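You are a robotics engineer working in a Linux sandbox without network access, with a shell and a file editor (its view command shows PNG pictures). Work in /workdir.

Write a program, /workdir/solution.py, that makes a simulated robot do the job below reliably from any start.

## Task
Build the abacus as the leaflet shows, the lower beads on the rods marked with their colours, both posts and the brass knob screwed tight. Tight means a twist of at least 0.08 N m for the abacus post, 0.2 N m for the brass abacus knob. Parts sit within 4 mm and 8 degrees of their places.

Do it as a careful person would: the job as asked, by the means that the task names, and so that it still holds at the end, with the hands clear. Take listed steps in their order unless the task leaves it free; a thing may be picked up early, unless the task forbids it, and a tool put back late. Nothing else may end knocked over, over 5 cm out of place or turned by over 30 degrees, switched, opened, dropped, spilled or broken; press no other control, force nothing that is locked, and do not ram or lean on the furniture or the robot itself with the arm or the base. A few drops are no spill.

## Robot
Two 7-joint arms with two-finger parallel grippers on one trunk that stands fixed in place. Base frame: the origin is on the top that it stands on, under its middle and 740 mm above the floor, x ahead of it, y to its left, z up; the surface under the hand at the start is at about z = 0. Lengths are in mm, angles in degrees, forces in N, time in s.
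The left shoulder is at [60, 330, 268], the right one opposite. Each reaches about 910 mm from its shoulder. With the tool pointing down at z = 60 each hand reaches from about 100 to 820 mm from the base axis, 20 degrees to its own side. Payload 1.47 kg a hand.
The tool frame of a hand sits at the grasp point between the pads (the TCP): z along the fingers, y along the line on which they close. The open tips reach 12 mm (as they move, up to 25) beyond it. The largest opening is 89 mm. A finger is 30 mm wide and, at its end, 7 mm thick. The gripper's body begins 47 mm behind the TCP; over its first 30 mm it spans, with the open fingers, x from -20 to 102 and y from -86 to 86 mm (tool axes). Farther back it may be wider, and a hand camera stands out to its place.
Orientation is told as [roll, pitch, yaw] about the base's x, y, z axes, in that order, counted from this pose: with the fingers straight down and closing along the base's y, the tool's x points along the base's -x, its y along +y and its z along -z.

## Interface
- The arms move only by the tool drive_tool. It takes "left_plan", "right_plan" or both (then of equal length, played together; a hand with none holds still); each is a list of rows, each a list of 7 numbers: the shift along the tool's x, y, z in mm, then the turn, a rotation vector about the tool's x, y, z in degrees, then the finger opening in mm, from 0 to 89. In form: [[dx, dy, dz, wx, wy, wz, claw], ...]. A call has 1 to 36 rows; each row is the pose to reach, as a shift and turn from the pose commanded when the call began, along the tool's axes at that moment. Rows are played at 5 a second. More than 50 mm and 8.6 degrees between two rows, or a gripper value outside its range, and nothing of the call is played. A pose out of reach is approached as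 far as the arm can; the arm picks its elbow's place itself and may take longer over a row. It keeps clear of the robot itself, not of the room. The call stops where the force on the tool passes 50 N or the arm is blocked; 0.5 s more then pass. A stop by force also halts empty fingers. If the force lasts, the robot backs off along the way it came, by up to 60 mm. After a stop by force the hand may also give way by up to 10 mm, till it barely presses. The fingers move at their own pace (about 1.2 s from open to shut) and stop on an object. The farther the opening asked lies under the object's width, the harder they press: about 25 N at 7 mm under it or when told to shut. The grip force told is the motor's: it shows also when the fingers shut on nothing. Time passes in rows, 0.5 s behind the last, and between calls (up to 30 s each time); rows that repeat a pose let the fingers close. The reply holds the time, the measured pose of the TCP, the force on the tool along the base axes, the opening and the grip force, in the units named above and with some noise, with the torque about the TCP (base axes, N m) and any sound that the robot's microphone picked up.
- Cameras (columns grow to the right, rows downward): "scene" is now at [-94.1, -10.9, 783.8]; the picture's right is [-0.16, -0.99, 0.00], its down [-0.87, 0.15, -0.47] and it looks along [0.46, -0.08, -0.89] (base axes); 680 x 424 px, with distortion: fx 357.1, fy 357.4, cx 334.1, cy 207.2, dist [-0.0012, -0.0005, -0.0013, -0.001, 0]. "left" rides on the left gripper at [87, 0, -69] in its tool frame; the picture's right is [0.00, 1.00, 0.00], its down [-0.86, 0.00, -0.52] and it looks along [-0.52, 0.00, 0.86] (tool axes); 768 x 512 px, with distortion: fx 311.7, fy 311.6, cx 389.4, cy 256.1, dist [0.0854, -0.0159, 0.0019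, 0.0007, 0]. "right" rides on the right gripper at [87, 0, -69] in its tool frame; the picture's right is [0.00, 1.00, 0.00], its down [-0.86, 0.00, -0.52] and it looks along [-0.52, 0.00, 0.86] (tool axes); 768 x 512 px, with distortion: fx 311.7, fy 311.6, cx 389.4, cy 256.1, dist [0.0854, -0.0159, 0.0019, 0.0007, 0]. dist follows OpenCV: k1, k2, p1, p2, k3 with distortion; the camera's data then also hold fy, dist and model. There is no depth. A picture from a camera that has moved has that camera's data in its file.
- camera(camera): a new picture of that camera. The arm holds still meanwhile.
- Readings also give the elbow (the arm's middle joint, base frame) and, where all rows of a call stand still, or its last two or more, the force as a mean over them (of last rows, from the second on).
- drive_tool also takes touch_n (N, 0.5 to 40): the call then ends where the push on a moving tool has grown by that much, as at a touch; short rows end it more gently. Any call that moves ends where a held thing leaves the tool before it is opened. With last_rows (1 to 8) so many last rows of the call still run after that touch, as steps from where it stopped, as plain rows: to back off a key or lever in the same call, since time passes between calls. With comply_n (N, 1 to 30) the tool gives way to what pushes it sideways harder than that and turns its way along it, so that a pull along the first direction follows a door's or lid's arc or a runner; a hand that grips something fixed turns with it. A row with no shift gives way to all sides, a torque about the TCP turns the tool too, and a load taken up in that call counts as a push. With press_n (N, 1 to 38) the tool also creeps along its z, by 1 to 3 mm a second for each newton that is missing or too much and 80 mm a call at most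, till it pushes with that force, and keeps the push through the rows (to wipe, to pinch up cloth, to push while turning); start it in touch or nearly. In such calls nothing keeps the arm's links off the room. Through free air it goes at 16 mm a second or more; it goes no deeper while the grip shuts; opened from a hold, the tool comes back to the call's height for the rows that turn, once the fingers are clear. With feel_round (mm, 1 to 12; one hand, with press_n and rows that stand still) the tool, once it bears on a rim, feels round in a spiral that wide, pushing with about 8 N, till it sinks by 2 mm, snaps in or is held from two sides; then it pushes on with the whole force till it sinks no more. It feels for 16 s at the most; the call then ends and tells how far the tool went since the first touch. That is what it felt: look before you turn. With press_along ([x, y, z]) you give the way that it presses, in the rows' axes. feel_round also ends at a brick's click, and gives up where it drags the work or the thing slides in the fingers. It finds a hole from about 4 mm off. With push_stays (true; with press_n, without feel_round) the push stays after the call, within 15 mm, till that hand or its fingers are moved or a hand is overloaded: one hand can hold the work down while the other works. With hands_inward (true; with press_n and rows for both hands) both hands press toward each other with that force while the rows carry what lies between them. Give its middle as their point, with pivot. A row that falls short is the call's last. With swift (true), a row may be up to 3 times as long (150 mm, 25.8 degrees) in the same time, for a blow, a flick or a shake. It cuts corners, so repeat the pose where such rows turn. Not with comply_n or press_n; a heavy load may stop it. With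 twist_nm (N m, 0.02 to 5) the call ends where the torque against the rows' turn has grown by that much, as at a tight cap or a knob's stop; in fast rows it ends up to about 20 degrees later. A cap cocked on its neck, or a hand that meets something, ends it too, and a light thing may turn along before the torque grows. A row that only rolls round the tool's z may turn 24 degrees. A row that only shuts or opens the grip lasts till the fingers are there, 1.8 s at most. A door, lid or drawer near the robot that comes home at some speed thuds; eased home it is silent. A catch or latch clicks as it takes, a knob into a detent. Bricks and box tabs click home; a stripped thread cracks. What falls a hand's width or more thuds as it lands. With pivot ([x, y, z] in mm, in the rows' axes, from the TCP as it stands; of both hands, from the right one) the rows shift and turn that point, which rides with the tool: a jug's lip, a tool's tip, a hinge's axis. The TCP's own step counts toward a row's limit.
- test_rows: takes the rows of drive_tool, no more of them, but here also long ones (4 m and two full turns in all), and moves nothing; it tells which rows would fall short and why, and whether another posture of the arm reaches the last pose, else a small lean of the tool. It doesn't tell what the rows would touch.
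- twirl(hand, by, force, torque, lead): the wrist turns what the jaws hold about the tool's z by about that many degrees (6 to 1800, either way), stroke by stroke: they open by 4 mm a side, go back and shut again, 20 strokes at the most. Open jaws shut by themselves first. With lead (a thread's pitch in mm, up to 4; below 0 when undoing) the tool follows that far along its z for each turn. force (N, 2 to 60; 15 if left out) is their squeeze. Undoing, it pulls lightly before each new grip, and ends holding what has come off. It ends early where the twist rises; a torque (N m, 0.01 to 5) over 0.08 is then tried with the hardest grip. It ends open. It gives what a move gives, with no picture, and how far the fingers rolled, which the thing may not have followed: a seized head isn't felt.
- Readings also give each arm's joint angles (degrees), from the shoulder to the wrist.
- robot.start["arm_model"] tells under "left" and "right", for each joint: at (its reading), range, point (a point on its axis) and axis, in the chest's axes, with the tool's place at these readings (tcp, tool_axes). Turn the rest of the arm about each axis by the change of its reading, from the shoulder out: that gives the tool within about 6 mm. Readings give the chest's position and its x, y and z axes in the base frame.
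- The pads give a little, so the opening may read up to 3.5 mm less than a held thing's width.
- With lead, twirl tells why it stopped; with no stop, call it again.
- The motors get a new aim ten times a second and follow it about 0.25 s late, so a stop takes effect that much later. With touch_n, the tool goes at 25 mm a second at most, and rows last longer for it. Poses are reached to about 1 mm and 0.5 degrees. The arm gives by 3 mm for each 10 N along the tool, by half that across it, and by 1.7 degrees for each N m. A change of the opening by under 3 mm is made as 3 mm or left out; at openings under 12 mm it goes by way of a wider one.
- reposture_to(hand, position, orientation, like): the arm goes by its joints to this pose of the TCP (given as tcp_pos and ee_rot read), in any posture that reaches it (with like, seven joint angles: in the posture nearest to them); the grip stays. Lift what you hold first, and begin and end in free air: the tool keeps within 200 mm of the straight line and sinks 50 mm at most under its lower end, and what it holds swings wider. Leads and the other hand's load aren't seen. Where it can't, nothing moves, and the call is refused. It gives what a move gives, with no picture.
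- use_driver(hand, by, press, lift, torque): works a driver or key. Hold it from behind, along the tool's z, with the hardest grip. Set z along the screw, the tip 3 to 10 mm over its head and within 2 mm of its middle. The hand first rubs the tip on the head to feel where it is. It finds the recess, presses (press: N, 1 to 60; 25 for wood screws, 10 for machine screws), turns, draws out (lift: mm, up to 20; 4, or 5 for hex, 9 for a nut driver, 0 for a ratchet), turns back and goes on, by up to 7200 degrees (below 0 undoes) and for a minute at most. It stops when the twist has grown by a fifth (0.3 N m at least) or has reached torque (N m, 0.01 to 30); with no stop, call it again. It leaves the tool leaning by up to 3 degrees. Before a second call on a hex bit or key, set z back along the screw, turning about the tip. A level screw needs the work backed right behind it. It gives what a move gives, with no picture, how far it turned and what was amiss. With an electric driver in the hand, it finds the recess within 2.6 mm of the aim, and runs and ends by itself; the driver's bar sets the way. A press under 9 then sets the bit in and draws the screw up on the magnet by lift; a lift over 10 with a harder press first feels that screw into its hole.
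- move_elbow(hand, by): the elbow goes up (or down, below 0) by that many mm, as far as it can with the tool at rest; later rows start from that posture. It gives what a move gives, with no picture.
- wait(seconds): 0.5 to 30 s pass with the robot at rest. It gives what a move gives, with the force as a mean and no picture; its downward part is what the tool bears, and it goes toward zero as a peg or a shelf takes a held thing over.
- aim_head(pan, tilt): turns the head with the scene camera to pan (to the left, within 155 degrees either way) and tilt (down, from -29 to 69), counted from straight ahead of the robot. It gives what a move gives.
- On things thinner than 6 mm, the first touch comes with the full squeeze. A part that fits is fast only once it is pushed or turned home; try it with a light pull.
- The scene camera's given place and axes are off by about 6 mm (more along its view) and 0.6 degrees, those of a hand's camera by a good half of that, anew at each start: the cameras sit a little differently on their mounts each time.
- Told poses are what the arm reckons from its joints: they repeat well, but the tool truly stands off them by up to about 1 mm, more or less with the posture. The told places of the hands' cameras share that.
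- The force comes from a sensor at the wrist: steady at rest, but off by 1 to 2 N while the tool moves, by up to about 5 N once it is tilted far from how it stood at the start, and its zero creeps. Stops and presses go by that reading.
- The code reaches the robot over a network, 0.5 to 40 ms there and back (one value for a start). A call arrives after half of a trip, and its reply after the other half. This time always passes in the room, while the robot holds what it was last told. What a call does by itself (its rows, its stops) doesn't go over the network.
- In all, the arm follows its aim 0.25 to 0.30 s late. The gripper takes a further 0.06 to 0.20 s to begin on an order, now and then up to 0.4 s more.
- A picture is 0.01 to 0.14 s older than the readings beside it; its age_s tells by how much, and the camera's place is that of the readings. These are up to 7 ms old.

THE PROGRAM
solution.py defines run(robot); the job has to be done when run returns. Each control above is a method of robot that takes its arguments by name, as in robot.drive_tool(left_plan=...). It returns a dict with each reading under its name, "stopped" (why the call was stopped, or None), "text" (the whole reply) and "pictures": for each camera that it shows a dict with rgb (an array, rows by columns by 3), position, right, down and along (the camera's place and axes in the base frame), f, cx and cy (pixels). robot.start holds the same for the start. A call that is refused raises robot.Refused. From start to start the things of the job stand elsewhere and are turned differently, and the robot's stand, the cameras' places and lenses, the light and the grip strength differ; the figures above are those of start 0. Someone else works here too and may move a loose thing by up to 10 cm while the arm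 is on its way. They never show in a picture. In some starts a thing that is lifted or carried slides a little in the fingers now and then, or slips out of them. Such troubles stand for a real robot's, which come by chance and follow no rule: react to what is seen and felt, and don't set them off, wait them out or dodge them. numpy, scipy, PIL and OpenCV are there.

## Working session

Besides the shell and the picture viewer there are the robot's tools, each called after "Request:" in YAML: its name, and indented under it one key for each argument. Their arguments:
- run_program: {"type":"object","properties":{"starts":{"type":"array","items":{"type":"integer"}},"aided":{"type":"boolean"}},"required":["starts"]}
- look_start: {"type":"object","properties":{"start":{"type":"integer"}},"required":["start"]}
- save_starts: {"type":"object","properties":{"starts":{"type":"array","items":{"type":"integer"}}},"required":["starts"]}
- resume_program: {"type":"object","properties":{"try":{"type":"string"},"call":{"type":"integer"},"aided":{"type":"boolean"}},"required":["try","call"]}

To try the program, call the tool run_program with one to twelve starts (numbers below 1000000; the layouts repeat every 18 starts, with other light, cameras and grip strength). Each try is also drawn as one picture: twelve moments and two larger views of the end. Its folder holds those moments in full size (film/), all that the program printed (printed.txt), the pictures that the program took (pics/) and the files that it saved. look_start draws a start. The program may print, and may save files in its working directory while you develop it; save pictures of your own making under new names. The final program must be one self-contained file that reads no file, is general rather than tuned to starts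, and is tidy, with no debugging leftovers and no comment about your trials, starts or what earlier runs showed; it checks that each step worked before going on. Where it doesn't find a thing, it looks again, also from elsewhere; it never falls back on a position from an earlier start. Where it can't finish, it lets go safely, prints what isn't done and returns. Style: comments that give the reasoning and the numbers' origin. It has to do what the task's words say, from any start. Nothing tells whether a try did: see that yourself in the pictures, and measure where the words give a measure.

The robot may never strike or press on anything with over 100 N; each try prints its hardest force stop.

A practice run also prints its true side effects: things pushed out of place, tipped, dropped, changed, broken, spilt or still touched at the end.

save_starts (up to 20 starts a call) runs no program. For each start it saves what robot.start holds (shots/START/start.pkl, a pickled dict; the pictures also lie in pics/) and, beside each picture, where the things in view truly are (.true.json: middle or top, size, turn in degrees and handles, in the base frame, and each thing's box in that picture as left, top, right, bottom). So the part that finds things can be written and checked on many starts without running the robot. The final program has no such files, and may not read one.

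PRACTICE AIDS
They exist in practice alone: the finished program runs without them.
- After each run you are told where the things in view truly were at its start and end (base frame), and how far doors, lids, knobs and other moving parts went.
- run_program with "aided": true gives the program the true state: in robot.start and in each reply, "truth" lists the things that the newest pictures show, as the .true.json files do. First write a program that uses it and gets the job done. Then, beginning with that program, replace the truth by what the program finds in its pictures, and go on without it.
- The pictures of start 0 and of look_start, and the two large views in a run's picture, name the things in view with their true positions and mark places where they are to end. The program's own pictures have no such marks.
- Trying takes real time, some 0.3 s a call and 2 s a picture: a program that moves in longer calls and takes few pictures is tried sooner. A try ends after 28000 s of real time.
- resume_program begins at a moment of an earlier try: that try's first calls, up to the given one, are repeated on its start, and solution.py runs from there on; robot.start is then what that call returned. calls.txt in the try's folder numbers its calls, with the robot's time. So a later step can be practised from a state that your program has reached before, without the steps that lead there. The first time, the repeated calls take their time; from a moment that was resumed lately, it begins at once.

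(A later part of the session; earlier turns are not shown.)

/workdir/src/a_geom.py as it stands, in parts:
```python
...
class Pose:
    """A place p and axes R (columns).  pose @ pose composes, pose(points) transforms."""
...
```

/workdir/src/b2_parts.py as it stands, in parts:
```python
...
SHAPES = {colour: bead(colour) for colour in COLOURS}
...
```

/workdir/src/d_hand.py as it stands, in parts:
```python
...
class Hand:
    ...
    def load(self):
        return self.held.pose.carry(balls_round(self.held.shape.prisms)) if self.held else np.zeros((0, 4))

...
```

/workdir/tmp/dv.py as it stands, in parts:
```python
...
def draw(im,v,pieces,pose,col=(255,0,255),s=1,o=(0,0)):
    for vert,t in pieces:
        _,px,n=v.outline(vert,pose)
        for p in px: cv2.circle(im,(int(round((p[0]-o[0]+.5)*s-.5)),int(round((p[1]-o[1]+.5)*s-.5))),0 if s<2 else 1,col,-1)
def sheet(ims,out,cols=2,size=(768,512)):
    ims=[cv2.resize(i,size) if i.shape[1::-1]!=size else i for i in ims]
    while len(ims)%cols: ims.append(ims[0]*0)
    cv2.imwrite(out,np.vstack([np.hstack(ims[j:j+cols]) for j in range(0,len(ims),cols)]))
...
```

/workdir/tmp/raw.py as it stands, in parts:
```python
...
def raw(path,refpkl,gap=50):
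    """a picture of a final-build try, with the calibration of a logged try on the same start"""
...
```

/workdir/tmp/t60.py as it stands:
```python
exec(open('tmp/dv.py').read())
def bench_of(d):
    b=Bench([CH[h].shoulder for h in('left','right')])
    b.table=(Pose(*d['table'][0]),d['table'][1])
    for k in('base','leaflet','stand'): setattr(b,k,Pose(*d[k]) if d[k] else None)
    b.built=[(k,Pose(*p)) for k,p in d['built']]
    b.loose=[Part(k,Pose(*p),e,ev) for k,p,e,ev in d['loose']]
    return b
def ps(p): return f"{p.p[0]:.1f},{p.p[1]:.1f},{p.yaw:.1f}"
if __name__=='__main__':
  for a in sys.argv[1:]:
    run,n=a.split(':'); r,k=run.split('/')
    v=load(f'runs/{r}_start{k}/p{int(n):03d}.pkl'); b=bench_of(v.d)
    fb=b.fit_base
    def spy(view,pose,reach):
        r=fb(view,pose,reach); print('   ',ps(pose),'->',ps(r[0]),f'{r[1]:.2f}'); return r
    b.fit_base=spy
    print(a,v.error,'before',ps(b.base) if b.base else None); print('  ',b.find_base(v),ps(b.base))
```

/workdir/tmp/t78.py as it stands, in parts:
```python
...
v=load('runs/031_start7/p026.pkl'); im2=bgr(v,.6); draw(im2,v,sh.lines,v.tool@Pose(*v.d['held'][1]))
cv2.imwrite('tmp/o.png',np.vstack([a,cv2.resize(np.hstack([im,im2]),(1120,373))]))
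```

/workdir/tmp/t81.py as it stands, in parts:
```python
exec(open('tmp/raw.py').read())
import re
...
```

```bash
cd /workdir; awk '$1>570' runs/032_start5/log.txt | cut -c1-210 | grep -v "fit_base\|test_rows" | head -90
```

```text
  571.5   drive_  r [419.4, -520.2, 267.0] [-0.1, 0.2, 30.1] g24.5 F[0.4, 0.2, -0.3] q[-28, -13, 0, 124, 0, 69, 122]    
  571.5 best_grip: fallen [ 420.2 -519.9    0. ][ 0.   0.  30.1] ev 2.0 right cost 40 len 60.0 [ 427.5 -515.7   29.2][-0.  50.  30.1] (0.0s)
  572.5   drive_  r [419.6, -520.2, 266.8] [0.0, 0.2, 30.1] g29.6 F[0.0, -0.2, -0.7] q[-28, -13, 0, 124, 0, 69, 122]    
  574.4   repost  r [467.2, -492.3, 67.5] [-0.1, 50.0, 29.9] g29.6 F[-0.1, 1.2, -0.1] q[-7, 38, 0, 97, -28, 89, 155]    
  575.4   PIC 34 right pick
  575.4 observe: 2 shown of 21 (9.4s)
  575.4 best_grip: fallen [ 420.  -519.8    0. ][ 0.   0.  30.2] ev 2.6 right cost 37 len 60.0 [ 427.3 -515.6   29.2][ 0.  50.  30.2] (0.0s)
  588.0   drive_* r [427.0, -515.9, 28.9] [-0.1, 49.9, 29.9] g29.6 F[0.3, 0.9, -0.4] q[-10, 37, 0, 106, -30, 80, 157]    
  589.4   drive_  r [427.4, -515.0, 29.0] [-0.1, 49.9, 29.9] g15.6 F[0.1, 0.4, 0.1] q[-10, 37, 0, 106, -30, 80, 157]    
  590.6   drive_  r [466.5, -492.4, 67.7] [0.0, 50.0, 29.9] g15.6 F[-0.3, 0.4, -0.6] q[-8, 38, 1, 97, -28, 89, 155]    
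  592.2   repost  r [466.2, -492.1, 327.6] [0.0, 49.9, 30.1] g15.6 F[0.3, 0.7, -0.4] q[-3, 23, -3, 77, -30, 120, 139]    
  597.1   repost  r [185.6, 29.7, 235.2] [-0.3, -40.1, -17.2] g15.6 F[0.1, -0.8, -0.6] q[77, -9, 14, 131, -37, 76, -57]    
  598.1   PIC 35 right measure
  598.1 find_base: True [297.3 -86.6   0. ][  0.    0.  -90.6] (0.0s)
  598.1 measure: True held [-18.9   0.1  28.7][  0.  -51.1  -0. ] (1.1s)
  600.2   drive_  r [213.8, 21.5, 200.5] [-0.2, -40.1, -17.3] g15.6 F[0.0, -0.8, -0.5] q[75, -8, 12, 136, -40, 69, -56]    
  601.2   PIC 36 right measure
  601.2 find_base: True [297.  -86.2   0. ][  0.    0.  -90.6] (0.0s)
  601.2 measure: True held [-18.9   0.2  30.5][  0.  -51.8  -0. ] (1.0s)
  603.2   drive_  r [272.8, 10.7, 141.5] [0.2, -38.0, -17.8] g15.6 F[0.2, -0.8, -0.8] q[68, -3, 7, 140, -48, 56, -54]    
  605.4   drive_* r [273.3, 10.9, 126.5] [0.2, -38.0, -17.8] g15.6 F[0.0, -0.7, 0.5] q[68, -1, 7, 141, -49, 54, -52]  STOP stopped in row 8 (right hand): the force on the tool changed by as much as was asked; t
  606.2   drive_  r [273.5, 10.2, 136.0] [0.2, -38.0, -17.8] g15.6 F[0.2, -0.5, -0.6] q[68, -2, 7, 140, -48, 55, -54]    
  607.0   drive_  r [273.2, 2.1, 136.3] [0.2, -38.0, -17.8] g15.6 F[0.1, -0.6, -0.3] q[68, -4, 7, 142, -48, 55, -54]    
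  608.2   drive_* r [273.1, 2.3, 130.6] [0.2, -38.0, -17.8] g15.6 F[0.4, -0.9, -0.7] q[68, -3, 7, 142, -49, 54, -53]    
  609.6   drive_* r [274.1, 2.6, 126.2] [0.3, -38.1, -17.8] g15.6 F[0.2, -0.4, 0.3] q[67, -2, 7, 142, -50, 54, -52]  STOP stopped in row 5 (right hand): the force on the tool changed by as much as was asked; th
  610.4   drive_  r [273.0, 2.1, 129.3] [0.2, -38.0, -17.8] g15.6 F[-0.1, -0.9, -0.5] q[68, -2, 7, 142, -49, 54, -53]    
  611.2   drive_  r [273.3, 1.9, 136.2] [0.2, -38.0, -17.8] g15.6 F[0.1, -0.6, -0.7] q[68, -4, 7, 142, -48, 55, -54]    
  612.0   drive_  r [272.1, 2.9, 135.9] [0.2, -38.0, -17.8] g15.6 F[0.0, -0.4, -1.1] q[68, -3, 7, 142, -48, 55, -54]    
  613.1   drive_* r [271.7, 2.4, 130.3] [-0.5, -38.5, -17.4] g15.6 F[0.0, -0.9, -0.7] q[68, -2, 8, 142, -49, 55, -53]    
  614.5   drive_* r [271.9, 3.0, 126.1] [-0.5, -38.5, -17.4] g15.6 F[0.2, -1.0, 0.6] q[68, -2, 8, 142, -49, 54, -52]  STOP stopped in row 4 (right hand): the force on the tool changed by as much as was asked; t
  615.2   drive_  r [271.8, 2.8, 127.9] [-0.5, -38.5, -17.4] g15.6 F[0.5, -0.9, -0.9] q[68, -2, 8, 142, -49, 55, -52]    
  616.0   drive_  r [271.9, 3.3, 136.8] [-0.3, -38.5, -17.4] g15.6 F[0.0, -0.4, -0.7] q[68, -3, 8, 142, -48, 56, -54]    
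  616.8   drive_  r [274.9, 2.3, 136.4] [-0.3, -38.4, -17.5] g15.6 F[0.1, -1.1, -0.7] q[67, -3, 8, 142, -49, 55, -54]    
  618.0   drive_* r [275.0, 2.2, 130.5] [-0.3, -38.4, -17.5] g15.6 F[0.5, -0.8, -0.7] q[67, -2, 8, 142, -49, 54, -53]    
  619.5   drive_* r [274.8, 2.6, 125.9] [-0.3, -38.5, -17.5] g15.6 F[-0.1, -1.1, 0.6] q[67, -2, 8, 142, -50, 54, -52]  STOP stopped in row 5 (right hand): the force on the tool changed by as much as was asked; 
  620.4   drive_  r [273.7, 2.7, 128.7] [-0.3, -38.4, -17.5] g15.6 F[0.4, -1.1, -0.3] q[67, -2, 8, 142, -49, 54, -53]    
  621.2   drive_  r [273.9, 2.5, 135.8] [-0.2, -38.4, -17.5] g15.6 F[0.3, -0.6, -0.8] q[67, -3, 8, 142, -49, 55, -54]    
  622.0   drive_  r [272.0, 0.9, 136.6] [0.5, -38.0, -17.9] g15.6 F[0.3, -0.9, -0.7] q[67, -4, 8, 142, -48, 54, -54]    
  623.1   drive_* r [271.5, 0.4, 130.8] [0.4, -38.0, -17.9] g15.6 F[0.2, -1.0, -0.4] q[67, -3, 8, 143, -49, 54, -53]    
  624.6   drive_* r [272.4, 0.5, 126.3] [0.4, -37.9, -17.9] g15.6 F[-0.1, -0.4, 0.2] q[67, -3, 8, 143, -49, 53, -52]  STOP stopped in row 5 (right hand): the force on the tool changed by as much as was asked; t
  625.4   drive_  r [272.0, 0.4, 128.1] [0.4, -38.0, -17.9] g15.6 F[0.2, -0.7, -0.9] q[67, -3, 8, 143, -49, 54, -53]    
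  626.2   drive_  r [272.3, 0.0, 137.2] [0.4, -38.0, -17.9] g15.6 F[0.0, -0.4, -0.9] q[67, -4, 8, 143, -48, 54, -54]    
  627.0   drive_  r [272.8, 3.8, 136.3] [0.4, -38.0, -17.8] g15.6 F[-0.1, -0.7, -0.9] q[67, -3, 8, 142, -48, 55, -54]    
  628.1   drive_* r [273.0, 3.8, 130.9] [-0.2, -37.9, -17.5] g15.6 F[0.1, -0.9, -0.5] q[66, -2, 8, 142, -49, 54, -54]    
  629.6   drive_* r [272.7, 4.0, 126.1] [-0.2, -37.9, -17.5] g15.6 F[-0.1, -1.2, 0.7] q[66, -2, 8, 142, -49, 54, -53]  STOP stopped in row 5 (right hand): the force on the tool changed by as much as was asked; 
  630.4   drive_  r [272.8, 4.0, 128.1] [-0.2, -37.9, -17.5] g15.6 F[0.0, -0.7, -0.8] q[66, -2, 8, 142, -49, 54, -53]    
  631.2   drive_  r [273.0, 3.8, 137.1] [-0.1, -37.9, -17.5] g15.6 F[0.3, -0.6, -0.6] q[66, -3, 8, 142, -48, 55, -54]    
  632.0   drive_  r [273.6, 0.3, 136.9] [-0.1, -38.4, -17.5] g15.6 F[0.2, -0.7, -0.7] q[66, -4, 9, 142, -48, 55, -54]    
  633.1   drive_* r [273.0, 1.2, 130.1] [-0.2, -38.4, -17.5] g15.6 F[0.4, -1.1, -0.6] q[66, -3, 9, 142, -49, 54, -53]    
  634.5   drive_* r [273.0, 1.2, 126.1] [-0.2, -38.4, -17.5] g15.6 F[0.0, -1.2, 1.0] q[66, -2, 9, 142, -50, 54, -52]  STOP stopped in row 4 (right hand): the force on the tool changed by as much as was asked; t
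  635.3   drive_  r [273.1, 0.9, 127.9] [-0.2, -38.4, -17.5] g15.6 F[0.6, -1.0, -1.4] q[66, -2, 9, 142, -49, 54, -53]    
  636.1   drive_  r [273.1, 0.8, 136.8] [-0.1, -38.4, -17.5] g15.6 F[-0.1, -0.6, -0.9] q[66, -4, 9, 142, -48, 55, -54]    
  636.9   drive_  r [274.3, 4.4, 136.7] [-0.1, -38.4, -17.5] g15.6 F[0.4, -0.8, -0.7] q[66, -3, 9, 141, -48, 55, -54]    
  638.2   drive_* r [273.9, 3.7, 130.3] [-0.1, -38.4, -17.5] g15.6 F[0.0, -0.7, -0.7] q[66, -2, 9, 142, -49, 54, -53]    
  639.6   drive_* r [273.9, 4.1, 125.9] [-0.1, -38.4, -17.5] g15.6 F[0.1, -0.8, 0.8] q[66, -1, 9, 142, -50, 54, -52]  STOP stopped in row 4 (right hand): the force on the tool changed by as much as was asked; t
  640.4   drive_  r [274.0, 3.6, 128.7] [-0.2, -38.4, -17.5] g15.6 F[0.1, -0.5, -0.6] q[66, -2, 9, 142, -49, 54, -53]    
  641.2   drive_  r [273.8, 3.2, 135.9] [-0.1, -38.4, -17.5] g15.6 F[0.3, -0.8, -0.4] q[66, -3, 9, 142, -49, 55, -54]    
  641.9   drive_  r [270.5, 3.1, 136.4] [0.5, -37.9, -17.9] g15.6 F[0.3, -1.0, -0.7] q[66, -4, 9, 142, -48, 55, -54]    
  643.1   drive_* r [270.5, 2.5, 131.0] [0.5, -37.9, -17.9] g15.6 F[-0.2, -1.1, -0.5] q[66, -3, 9, 142, -49, 54, -53]    
  644.7   drive_* r [270.0, 2.7, 125.9] [0.5, -38.0, -17.9] g15.6 F[-0.1, -1.2, 0.9] q[66, -2, 10, 142, -49, 54, -52]  STOP stopped in row 5 (right hand): the force on the tool changed by as much as was asked; 
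  645.4   drive_  r [271.2, 2.4, 127.9] [0.5, -37.9, -17.9] g15.6 F[0.2, -0.9, -0.5] q[66, -3, 9, 142, -49, 54, -52]    
  646.2   drive_  r [270.3, 2.3, 136.6] [0.5, -37.9, -18.0] g15.6 F[0.5, -0.8, -0.9] q[66, -4, 10, 142, -48, 54, -54]    
  647.0   drive_  r [276.6, 1.5, 136.3] [-0.2, -38.4, -17.5] g15.6 F[0.4, -0.9, -0.9] q[65, -3, 9, 142, -49, 55, -54]    
  648.2   drive_* r [276.5, 1.9, 130.7] [-0.1, -38.4, -17.5] g15.6 F[0.3, -0.9, -0.3] q[65, -2, 9, 142, -49, 54, -53]    
  649.6   drive_* r [276.5, 2.1, 125.9] [-0.2, -38.5, -17.5] g15.6 F[0.2, -0.9, 0.5] q[65, -2, 9, 142, -50, 54, -52]  STOP stopped in row 5 (right hand): the force on the tool changed by as much as was asked; t
  650.4   drive_  r [276.6, 1.7, 127.5] [-0.2, -38.4, -17.5] g15.6 F[0.5, -0.9, -0.2] q[65, -2, 9, 142, -50, 54, -53]    
  651.2   drive_  r [276.3, 1.4, 136.9] [-0.1, -38.4, -17.5] g15.6 F[0.2, -0.8, -0.8] q[65, -3, 10, 142, -49, 55, -54]    
  652.0   drive_  r [269.9, 1.6, 136.5] [0.0, -38.0, -17.5] g15.6 F[-0.1, -1.2, -0.5] q[65, -4, 10, 142, -48, 55, -54]    
  653.1   drive_* r [270.7, 1.6, 130.8] [0.0, -37.9, -17.5] g15.6 F[0.1, -1.1, -0.9] q[65, -3, 10, 142, -48, 54, -53]    
  654.6   drive_* r [270.5, 2.0, 126.0] [-0.1, -37.9, -17.5] g15.6 F[0.2, -1.0, 0.7] q[65, -2, 10, 142, -49, 54, -53]  STOP stopped in row 5 (right hand): the force on the tool changed by as much as was asked; 
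  655.4   drive_  r [270.3, 1.8, 128.0] [0.0, -37.9, -17.5] g15.6 F[0.0, -0.9, -0.8] q[65, -2, 10, 142, -49, 54, -53]    
  656.2   drive_  r [270.5, 1.5, 136.6] [-0.1, -37.9, -17.5] g15.6 F[0.4, -0.9, -0.7] q[65, -4, 10, 142, -48, 55, -54]    
  657.0   drive_  r [271.5, 4.9, 136.7] [0.0, -38.4, -17.5] g15.6 F[0.1, -0.9, -0.7] q[65, -3, 10, 142, -48, 55, -54]    
  658.2   drive_* r [271.3, 3.8, 129.3] [-0.1, -38.4, -17.5] g15.6 F[0.5, -0.8, -0.4] q[65, -2, 10, 142, -49, 54, -53]    
  659.5   drive_* r [271.4, 4.7, 125.6] [-0.1, -38.4, -17.5] g15.6 F[0.1, -1.0, 0.2] q[65, -1, 10, 142, -50, 54, -52]  STOP stopped in row 4 (right hand): the force on the tool changed by as much as was asked; 
  660.3   drive_  r [271.2, 4.6, 127.6] [-0.1, -38.4, -17.5] g15.6 F[0.6, -1.2, -1.0] q[65, -2, 10, 142, -49, 54, -52]    
  661.1   drive_  r [271.4, 4.4, 136.7] [0.0, -38.4, -17.5] g15.6 F[0.3, -0.8, -0.4] q[65, -3, 11, 142, -48, 55, -54]    
  661.9   drive_  r [274.6, 0.2, 136.4] [0.0, -38.4, -17.5] g15.6 F[0.2, -0.9, -0.6] q[64, -4, 10, 142, -49, 55, -54]    
  663.0   drive_* r [274.4, 0.2, 131.0] [-0.1, -38.4, -17.5] g15.6 F[0.0, -0.8, -0.9] q[64, -3, 10, 142, -49, 54, -53]    
  664.4   drive_* r [274.7, 0.7, 125.6] [-0.1, -38.4, -17.5] g15.6 F[0.5, -1.1, 0.9] q[64, -2, 10, 142, -50, 54, -52]  STOP stopped in row 4 (right hand): the force on the tool changed by as much as was asked; 
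  665.2   drive_  r [274.8, 0.6, 127.6] [0.0, -38.4, -17.5] g15.6 F[0.3, -1.1, -0.6] q[64, -2, 10, 142, -50, 54, -53]    
  666.0   drive_  r [275.0, 0.2, 136.9] [-0.1, -37.9, -17.5] g15.6 F[0.4, -0.8, -0.7] q[64, -4, 10, 142, -48, 54, -55]    
  666.8   drive_  r [275.8, 3.4, 136.7] [-0.1, -37.9, -17.5] g15.6 F[0.2, -0.8, -0.4] q[64, -3, 10, 142, -48, 54, -55]    
  668.0   drive_* r [276.4, 2.4, 131.2] [0.0, -37.9, -17.6] g15.6 F[-0.1, -0.8, -0.7] q[64, -3, 10, 142, -49, 54, -54]    
  669.5   drive_* r [276.3, 2.9, 125.9] [-0.1, -37.9, -17.5] g15.6 F[0.3, -0.8, 0.8] q[64, -2, 10, 142, -50, 53, -53]  STOP stopped in row 5 (right hand): the force on the tool changed by as much as was asked; 
  670.2   drive_  r [276.5, 2.5, 127.9] [0.0, -37.9, -17.5] g15.6 F[0.3, -0.7, -1.1] q[64, -2, 10, 142, -49, 54, -53]    
  671.0   drive_  r [276.4, 2.6, 136.6] [-0.1, -37.9, -17.5] g15.6 F[0.2, -0.6, -0.6] q[64, -3, 10, 142, -48, 54, -55]    
  671.8   drive_  r [276.8, 0.2, 136.5] [0.0, -38.4, -17.5] g15.6 F[0.6, -1.0, -0.6] q[64, -4, 11, 142, -49, 55, -54]    
  673.0   drive_* r [276.3, -0.5, 129.7] [-0.1, -38.4, -17.5] g15.6 F[0.6, -0.8, -0.9] q[64, -3, 11, 142, -50, 54, -53]    
  674.3   drive_* r [276.7, 0.4, 125.6] [-0.1, -38.4, -17.5] g15.6 F[0.2, -1.1, 0.7] q[63, -2, 11, 142, -50, 54, -52]  STOP stopped in row 4 (right hand): the force on the tool changed by as much as was asked; 
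```

View /workdir/runs/032_start5/film.png

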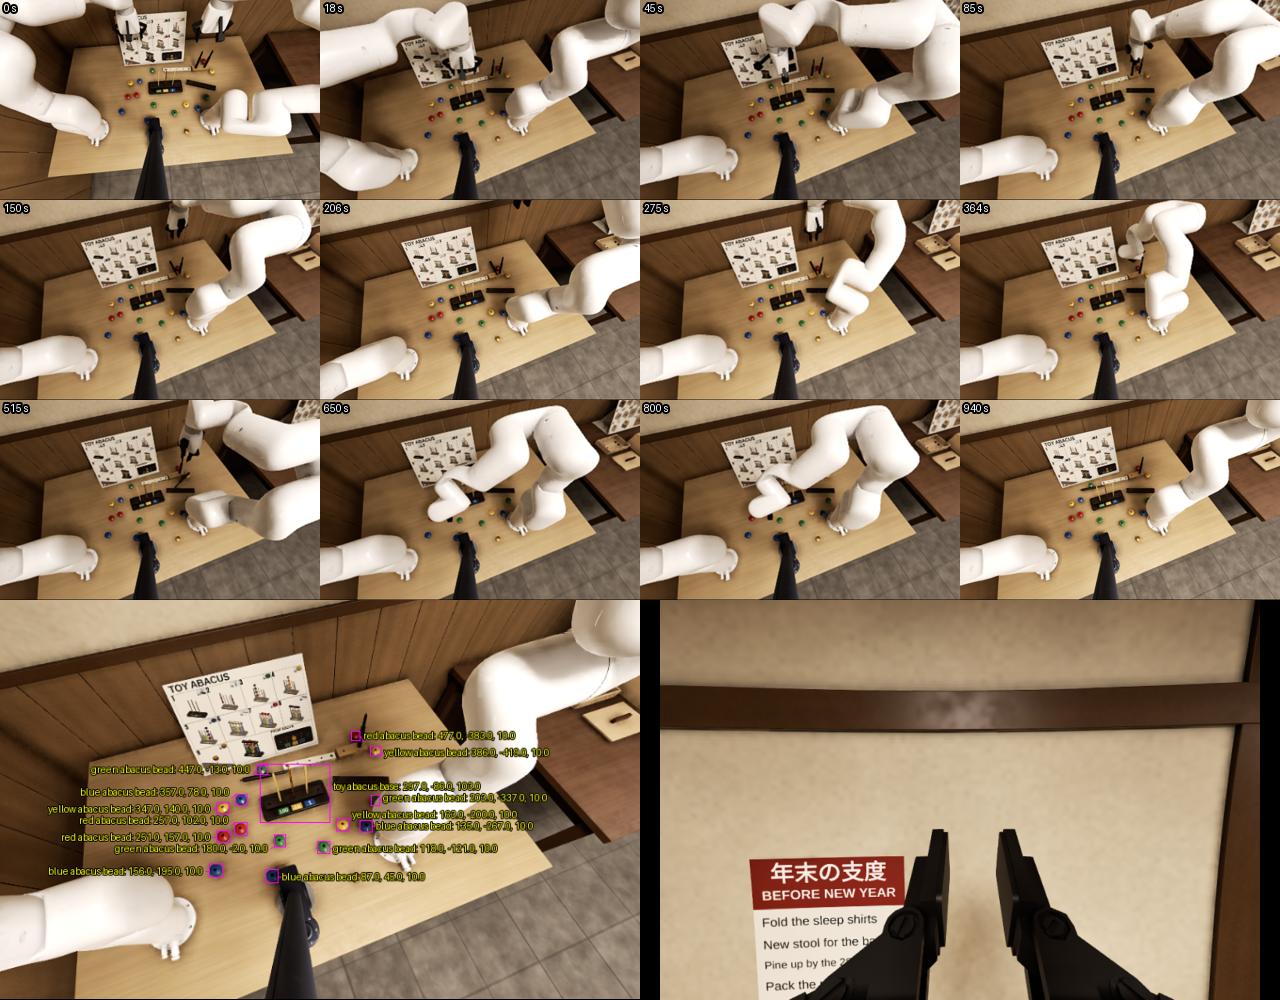

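```bash
cd /workdir; awk '$1>680' runs/032_start5/log.txt | cut -c1-190 | grep -v "fit_base\|test_rows" | grep "PIC\|measure\|PRINT\|insert\|find_base" | head -30; awk '$1>768' runs/032_start5/log.txt | cut -c1-170 | grep "drive\|twirl" | sed -n 1,30p; cat > tmp/t82.py <<'E'
exec(open('tmp/raw.py').read())
ims=[]
for n in map(int,sys.argv[2:]):
    v=load(f'{sys.argv[1]}/p{n:03d}.pkl'); im=bgr(v,.6)
    if v.d['held']: k,p=v.d['held']; draw(im,v,SHAPES[k].lines,v.tool@Pose(*p))
    for k,p,e,ev in v.d['loose']:
        if k in('fallen','knob','post') : draw(im,v,SHAPES[k].lines,Pose(*p),(0,255,255))
    cv2.putText(im,str(n),(5,20),0,.7,(255,255,255),2); ims.append(im)
sheet(ims,'tmp/o.png')
E
python3 tmp/t82.py runs/032_start5 34 35 36 38
```

```text
  680.9 PRINT Trying again: the post part does not go on
  684.9   PIC 37 right measure
  684.9 find_base: True [297.3 -85.9   0. ][  0.    0.  -90.6] (0.0s)
  684.9 measure: True held [-15.1  -1.4  23.7][  0.  -51.3  -0. ] (0.7s)
  687.5   PIC 38 right measure
  687.5 find_base: True [297.5 -86.4   0. ][  0.    0.  -90.5] (0.0s)
  687.5 measure: True held [-14.9  -1.3  23.6][  0.  -51.7  -0. ] (0.7s)
  768.3 PRINT Trying again: the post part does not go on
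  772.4   PIC 39 right measure
  772.4 find_base: True [297.9 -86.4   0. ][  0.    0.  -90.5] (0.0s)
  772.4 measure: True held [-9.1 -1.2 19.8][  0.  -51.8  -0. ] (0.9s)
  775.3   PIC 40 right measure
  775.3 find_base: True [297.4 -86.3   0. ][  0.    0.  -90.6] (0.0s)
  775.3 measure: True held [-8.4 -1.2 19.3][  0.  -52.9  -0. ] (1.1s)
  810.0 insert: post at [-79.9  -0.5  21.1][-0.  -0.1 73. ] (0.1s)
  934.6 PRINT Stopped: the post neither gets tight nor comes off. Not mounted: post, beam.
  768.3   drive_  r [283.1, -3.3, 135.5] [0.4, -38.1, -0.8] g15.6 F[0.8, -0.9, -0.5] q[56, -11, 13, 151, -58, 40, -64]    
  769.9   drive_  r [193.3, -3.0, 249.9] [0.3, -38.0, -0.7] g15.6 F[0.4, -0.9, -0.9] q[68, -28, 19, 146, -33, 62, -78]    
  771.4   drive_  r [175.6, 35.2, 262.1] [0.0, -38.2, -17.7] g15.6 F[0.9, -0.9, -0.2] q[64, -12, 27, 127, -32, 78, -62]    
  774.3   drive_  r [218.8, 21.1, 202.6] [0.1, -38.2, -17.7] g15.6 F[0.5, -0.9, -0.7] q[60, -10, 24, 136, -37, 66, -59]    
  777.6   drive_  r [289.4, 7.1, 139.5] [-0.1, -37.3, -17.7] g15.6 F[0.3, -0.8, -0.7] q[54, -2, 19, 140, -48, 53, -57]    
  780.1   drive_* r [289.5, 6.9, 122.7] [-0.1, -37.3, -17.7] g15.6 F[0.8, -0.9, -0.2] q[53, 0, 19, 141, -50, 52, -54]  STOP stopped in row 9 (right hand): the force on th
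  780.9   drive_  r [288.7, 6.8, 132.5] [0.0, -37.3, -17.7] g15.6 F[0.0, -1.2, -0.6] q[53, -2, 19, 140, -49, 53, -56]    
  781.6   drive_  r [289.1, -1.2, 132.4] [0.0, -37.3, -17.7] g15.6 F[0.5, -0.7, -0.6] q[53, -3, 19, 142, -49, 52, -56]    
  782.8   drive_* r [287.8, -0.9, 126.6] [-0.1, -37.3, -17.6] g15.6 F[0.3, -0.7, -0.7] q[53, -2, 19, 142, -49, 52, -55]    
  784.2   drive_* r [288.7, -0.9, 122.2] [-0.1, -37.3, -17.6] g15.6 F[0.1, -0.8, -0.2] q[53, -2, 19, 142, -50, 51, -54]  STOP stopped in row 4 (right hand): the force on 
  785.0   drive_  r [288.8, -1.1, 125.1] [-0.1, -37.3, -17.7] g15.6 F[0.5, -0.7, -0.7] q[53, -2, 19, 142, -50, 52, -55]    
  785.8   drive_  r [288.6, -1.1, 132.5] [0.0, -37.3, -17.7] g15.6 F[0.4, -1.1, -0.9] q[53, -3, 19, 142, -49, 52, -56]    
  786.5   drive_  r [287.3, -0.7, 133.0] [0.0, -36.8, -17.7] g15.6 F[0.6, -0.9, -0.5] q[53, -3, 19, 142, -48, 52, -56]    
  787.7   drive_* r [287.6, -0.3, 126.2] [-0.1, -36.8, -17.7] g15.6 F[0.5, -1.1, -0.4] q[53, -2, 19, 142, -49, 51, -55]    
  789.2   drive_* r [287.9, -0.3, 121.7] [0.0, -36.8, -17.7] g15.6 F[0.6, -0.7, -0.6] q[52, -2, 19, 142, -50, 51, -54]  STOP stopped in row 5 (right hand): the force on t
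  790.0   drive_  r [288.0, -0.8, 124.9] [0.0, -36.8, -17.7] g15.6 F[0.8, -0.9, -0.7] q[53, -2, 19, 142, -49, 51, -55]    
  790.7   drive_  r [287.9, -0.7, 132.4] [0.0, -36.8, -17.6] g15.6 F[0.4, -0.6, -0.6] q[53, -3, 19, 142, -48, 52, -56]    
  791.5   drive_  r [289.8, -1.7, 132.8] [-0.1, -37.3, -17.1] g15.6 F[0.3, -0.7, -0.7] q[52, -3, 19, 142, -49, 52, -56]    
  792.7   drive_* r [290.0, -1.4, 127.1] [-0.1, -37.3, -17.1] g15.6 F[0.4, -0.8, -0.8] q[52, -2, 19, 142, -50, 51, -55]    
  794.3   drive_* r [290.1, -1.7, 121.0] [-0.1, -37.3, -17.1] g15.6 F[0.5, -1.0, -0.5] q[52, -2, 19, 143, -51, 51, -54]  STOP stopped in row 5 (right hand): the force on 
  795.1   drive_  r [289.6, -1.3, 124.3] [-0.1, -37.3, -17.1] g15.6 F[0.5, -0.8, -1.0] q[52, -2, 19, 142, -50, 51, -55]    
  795.8   drive_  r [289.6, -1.4, 132.6] [0.0, -37.3, -17.1] g15.6 F[0.6, -0.9, -0.6] q[52, -3, 19, 142, -49, 52, -56]    
  796.6   drive_  r [287.9, -2.1, 132.3] [0.0, -37.3, -17.6] g15.6 F[0.4, -0.9, -0.6] q[52, -3, 19, 142, -49, 52, -56]    
  797.8   drive_* r [287.3, -2.1, 126.9] [-0.1, -37.3, -17.6] g15.6 F[0.9, -0.6, -0.6] q[52, -2, 19, 142, -49, 52, -55]    
  799.4   drive_* r [287.9, -2.1, 120.5] [-0.1, -37.3, -17.6] g15.6 F[0.3, -0.6, -0.6] q[52, -2, 19, 143, -50, 51, -54]  STOP stopped in row 6 (right hand): the force on 
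  800.2   drive_  r [287.1, -1.7, 123.5] [0.0, -37.3, -17.6] g15.6 F[0.6, -0.8, -0.6] q[52, -2, 19, 143, -50, 51, -54]    
  801.0   drive_  r [287.2, -1.9, 133.0] [0.1, -36.8, -17.6] g15.6 F[0.8, -0.8, -1.0] q[52, -4, 19, 142, -48, 52, -56]    
  801.8   drive_  r [288.3, 0.3, 132.6] [0.1, -36.8, -17.6] g15.6 F[0.6, -1.2, -0.9] q[52, -3, 19, 142, -48, 52, -56]    
  802.9   drive_* r [289.3, -0.0, 126.5] [0.0, -36.8, -17.6] g15.6 F[0.5, -0.8, -0.1] q[52, -2, 19, 142, -49, 51, -56]    
  804.6   drive_* r [289.9, 0.7, 119.6] [0.1, -36.8, -17.7] g15.6 F[0.5, -0.6, -0.9] q[52, -1, 19, 142, -50, 51, -54]  STOP stopped in row 6 (right hand): the force on th
```

View /workdir/tmp/o.png

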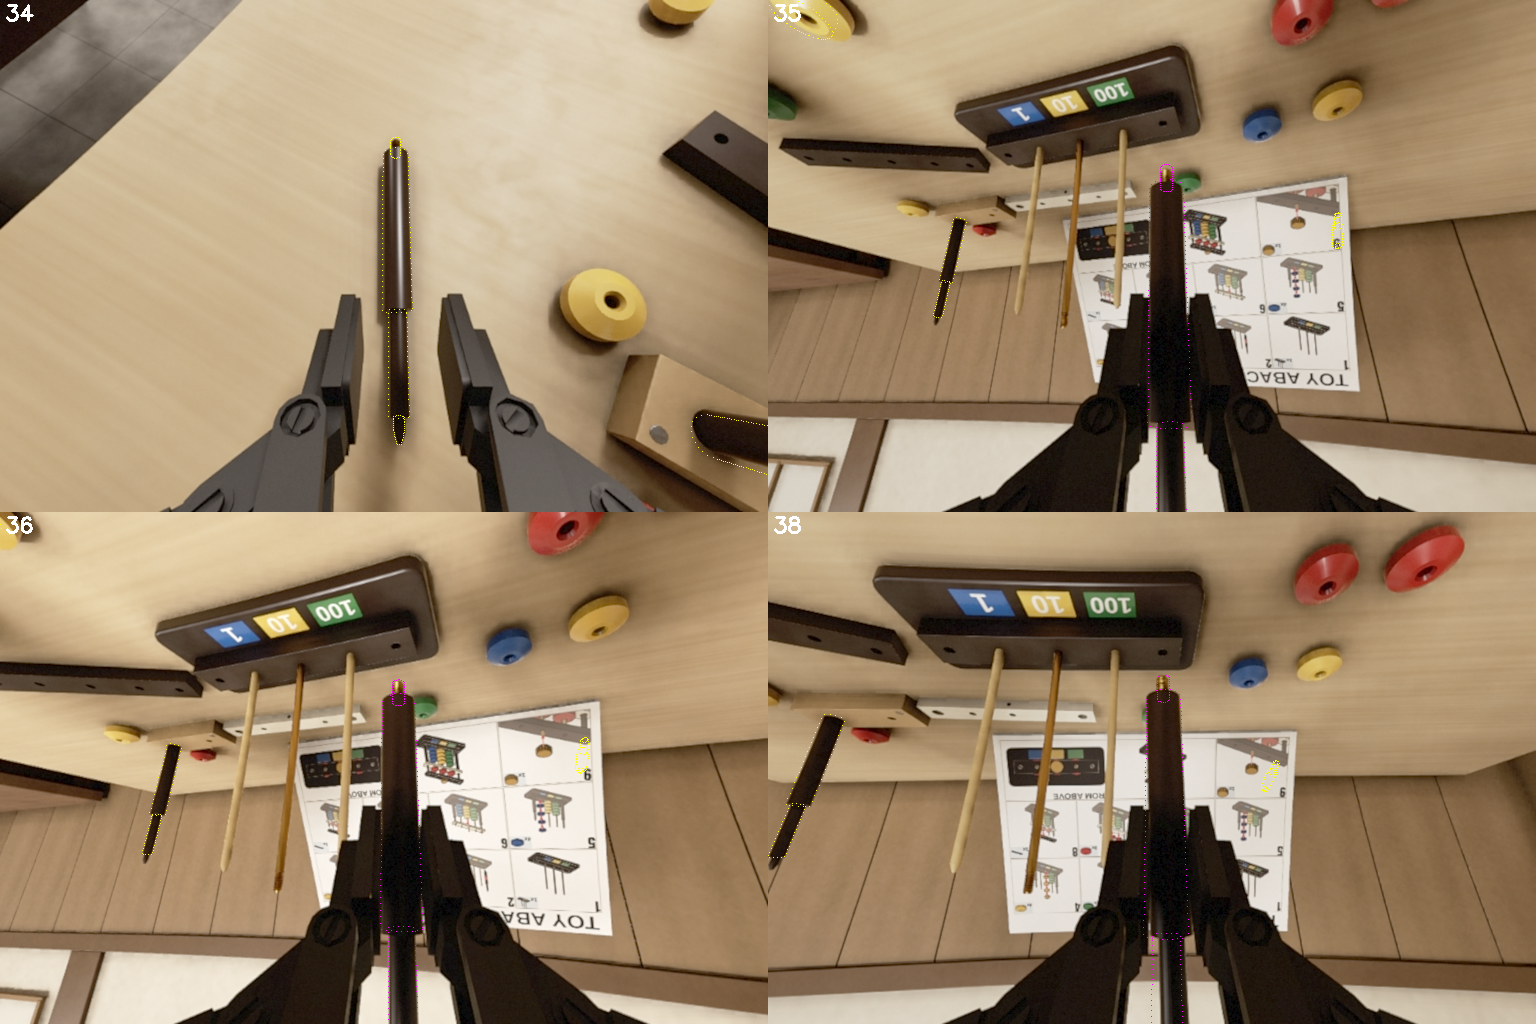

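```bash
cd /workdir; awk '$1>99 && $1<420' runs/032_start0/log.txt | cut -c1-170 | grep "PIC\|best_grip\|PRINT" | grep -v "best_grip: None" | head -50; python3 tmp/t82.py runs/032_start0 14 15 17 19
```

```text
   99.4 PRINT Trying again: DEV DROP high True
  101.6   PIC 15 right recover
  101.6 best_grip: fallen [ 596.4 -304.2    0. ][  0.    0.  -71.9] ev 0.5 right cost 51 len 180.0 [ 599.  -312.3   29.2][ -0.   50.  -71.9] (0.0s)
  116.7   PIC 16 right pick
  116.7 best_grip: fallen [ 600.1 -308.7    3. ][  0.    4.8 106.4] ev 1.0 right cost 12 len 240.0 [ 606.5 -330.5   31.5][ -0.   -4.8 -73.6] (0.6s)
  143.8   PIC 17 right pick
  143.8 best_grip: fallen [ 597.  -301.9    0. ][  0.    0.  106.9] ev 1.5 right cost 16 len 240.0 [ 597.  -301.9   26.5][  0.    0.  -73.1] (1.0s)
  167.1   PIC 18 right pick
  167.1 best_grip: fallen [ 599.7 -310.2   24.1][  0.  -19.9 106.4] ev 0.4 right cost 12 len 240.0 [ 595.6 -296.3   57.5][ -0.   19.9 -73.6] (0.8s)
  191.1   PIC 19 right pick
  191.1 best_grip: fallen [ 592.9 -304.6    0. ][  0.    0.  106.4] ev 2.3 right cost 10 len 240.0 [ 599.9 -328.6   26.5][  0.    0.  -73.6] (0.5s)
  215.7   PIC 20 right pick
  215.7 best_grip: fallen [ 587.5 -273.3   11.4][ -0.   10.6 105.9] ev 0.4 right cost 35 len 240.0 [ 598.6 -312.    49. ][ -0.   -4.4 106. ] (0.5s)
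  239.7   PIC 21 right pick
  268.0   PIC 22 scene head_views
  271.6   PIC 23 scene head_views
  271.6 best_grip: fallen [ 584.6 -337.7    0. ][  0.    0.  156.7] ev 0.6 right cost 12 len 240.0 [ 607.6 -347.6   26.5][  0.    0.  156.7] (0.6s)
  271.6 best_grip: fallen [ 584.6 -337.7    0. ][  0.    0.  156.7] ev 0.6 right cost 12 len 240.0 [ 607.6 -347.6   26.5][  0.    0.  156.7] (0.6s)
  297.7   PIC 24 right pick
  297.7 best_grip: fallen [ 455.  -281.    22.3][  0.  -17.6 155.5] ev 0.5 left cost 47 len 240.0 [ 455.7 -281.3   52.7][  0.   32.4 155.5] (0.1s)
  334.7   PIC 25 left pick
  365.8   PIC 26 scene head_views
  370.4   PIC 27 scene head_views
  370.4 best_grip: fallen [ 596.4 -343.3   12.6][  0.   11.6 155.9] ev 0.6 right cost 19 len 240.0 [ 636.2 -361.1   48.6][  0.   11.6 155.9] (0.8s)
  370.4 best_grip: fallen [ 596.4 -343.3   12.6][  0.   11.6 155.9] ev 0.6 right cost 19 len 240.0 [ 636.2 -361.1   48.6][  0.   11.6 155.9] (0.8s)
  398.7   PIC 28 right pick
  398.7 best_grip: fallen [ 604.2 -320.    24. ][ -0.  -19.6 -70.6] ev 1.0 right cost 38 len 240.0 [ 603.6 -318.2   54.3][ -0.   30.4 -70.7] (0.1s)
```

View /workdir/tmp/o.png

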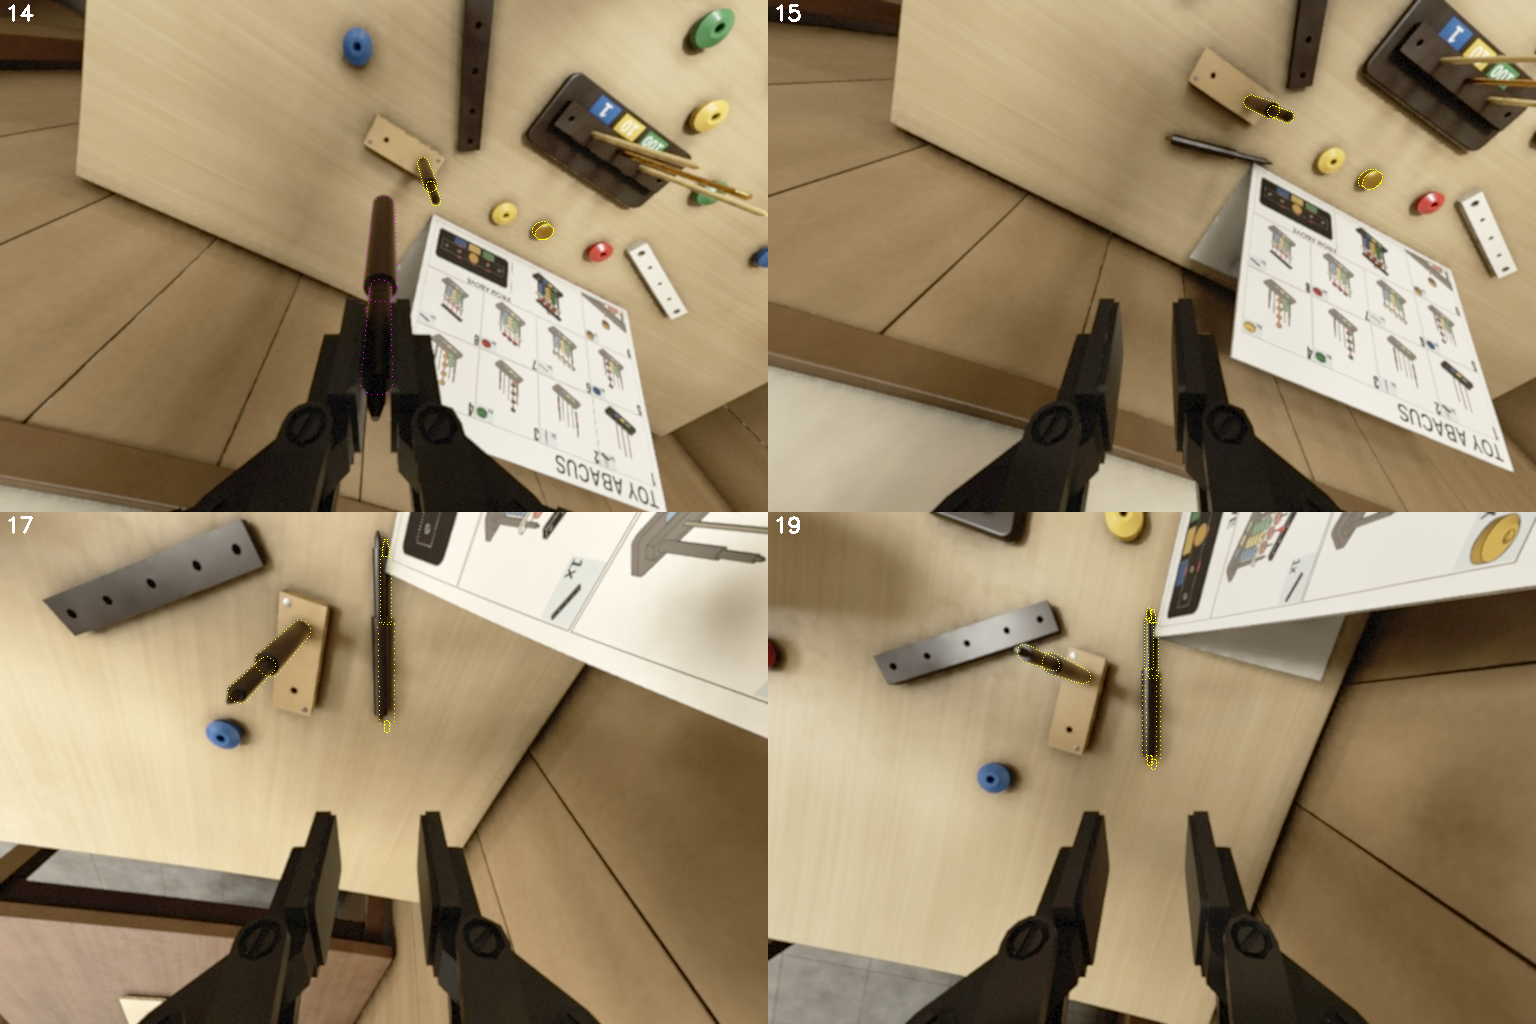

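```bash
cd /workdir; awk '$1>103 && $1<260' runs/032_start10/log.txt | cut -c1-150 | grep "PIC\|best_grip\|PRINT\|drive_\*" | grep -v "best_grip: None" | head -36; python3 tmp/t82.py runs/032_start10 18 19 20 21
```

```text
  107.4   drive_* r [322.5, -80.0, 29.7] [0.4, 50.1, 120.3] g40.9 F[1.9, -0.1, -0.4] q[67, 25, -2, 128, -42, 68, 156]    
  114.3   PIC 17 right put_down
  120.5   drive_* r [269.7, 62.5, 32.3] [0.0, -26.1, 120.1] g27.5 F[-0.6, -0.7, 0.3] q[61, 14, -4, 138, 61, 28, 62]    
  123.4 best_grip: knob [259.6  80.    0. ][  0.    0.  120.1] ev 2.0 right cost 3 len 240.0 [259.6  80.   26.5][  0.   0. 180.] (0.2s)
  128.1   PIC 18 right pick
  136.8   PIC 19 scene head_views
  136.8 best_grip: knob [254.2  87.7   0. ][0. 0. 0.] ev 0.8 right cost 7 len 240.0 [254.2  87.7  26.5][  0.   0. -30.] (0.2s)
  136.8 best_grip: knob [254.2  87.7   0. ][0. 0. 0.] ev 0.8 right cost 7 len 240.0 [254.2  87.7  26.5][  0.   0. -30.] (0.2s)
  146.5   PIC 20 right pick
  146.5 best_grip: knob [249.9 415.9   0. ][0. 0. 0.] ev 4.2 left cost 36 len 240.0 [249.9 415.9  26.5][  0.   0. 150.] (0.2s)
  157.6   PIC 21 left pick
  157.6 best_grip: knob [264.4  67.4  13.6][-119.3   90.     0. ] ev 1.7 right cost 40 len 240.0 [261.3  73.1  33.2][ -0.  -15.  -60.7] (1.0s)
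  167.0   PIC 22 right pick
  167.0 best_grip: knob [264.9  67.1  13.6][-120.9   90.     0. ] ev 2.6 right cost 36 len 240.0 [261.6  72.6  33.2][  0.  -15.  -59.1] (1.0s)
  173.4   PIC 23 right pick
  173.4 best_grip: knob [253.7  86.1  13.7][59.4 90.   0. ] ev 0.7 left cost 41 len 240.0 [257.   80.5  33.2][  0.  -15.  120.6] (1.1s)
  187.3   PIC 24 left pick
  197.6   PIC 25 scene head_views
  197.6 best_grip: knob [249.7 415.7   0. ][0. 0. 0.] ev 5.9 left cost 32 len 240.0 [249.7 415.7  26.5][  0.   0. 150.] (0.2s)
  197.6 best_grip: knob [249.7 415.7   0. ][0. 0. 0.] ev 5.9 left cost 32 len 240.0 [249.7 415.7  26.5][  0.   0. 150.] (0.2s)
  207.2   PIC 26 left pick
  214.9   PIC 27 scene head_views
  214.9 best_grip: knob [179.3 151.3   0. ][0. 0. 0.] ev 14.0 right cost 7 len 240.0 [179.3 151.3  26.5][  0.   0. 180.] (0.1s)
  214.9 best_grip: knob [179.3 151.3   0. ][0. 0. 0.] ev 14.0 right cost 7 len 240.0 [179.3 151.3  26.5][  0.   0. 180.] (0.1s)
  224.3   PIC 28 right pick
  224.3 best_grip: knob [249.7 415.8   0. ][0. 0. 0.] ev 7.5 left cost 36 len 240.0 [249.7 415.8  26.5][  0.   0. 150.] (0.2s)
  233.7   PIC 29 left pick
  241.0   PIC 30 scene head_views
  241.0 best_grip: knob [249.7 415.8   0. ][0. 0. 0.] ev 9.1 left cost 32 len 240.0 [249.7 415.8  26.5][  0.   0. 150.] (0.2s)
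  241.0 best_grip: knob [249.7 415.8   0. ][0. 0. 0.] ev 9.1 left cost 32 len 240.0 [249.7 415.8  26.5][  0.   0. 150.] (0.2s)
  250.4   PIC 31 left pick
  250.4 PRINT Trying again: no grip on a knob part
  251.7   PIC 32 left recover
  258.8   PIC 33 scene head_views
  258.8 best_grip: knob [249.8 416.3   0. ][0. 0. 0.] ev 11.7 left cost 32 len 240.0 [249.8 416.3  26.5][  0.   0. 150.] (0.2s)
  258.8 best_grip: knob [249.8 416.3   0. ][0. 0. 0.] ev 11.7 left cost 32 len 240.0 [249.8 416.3  26.5][  0.   0. 150.] (0.2s)
```

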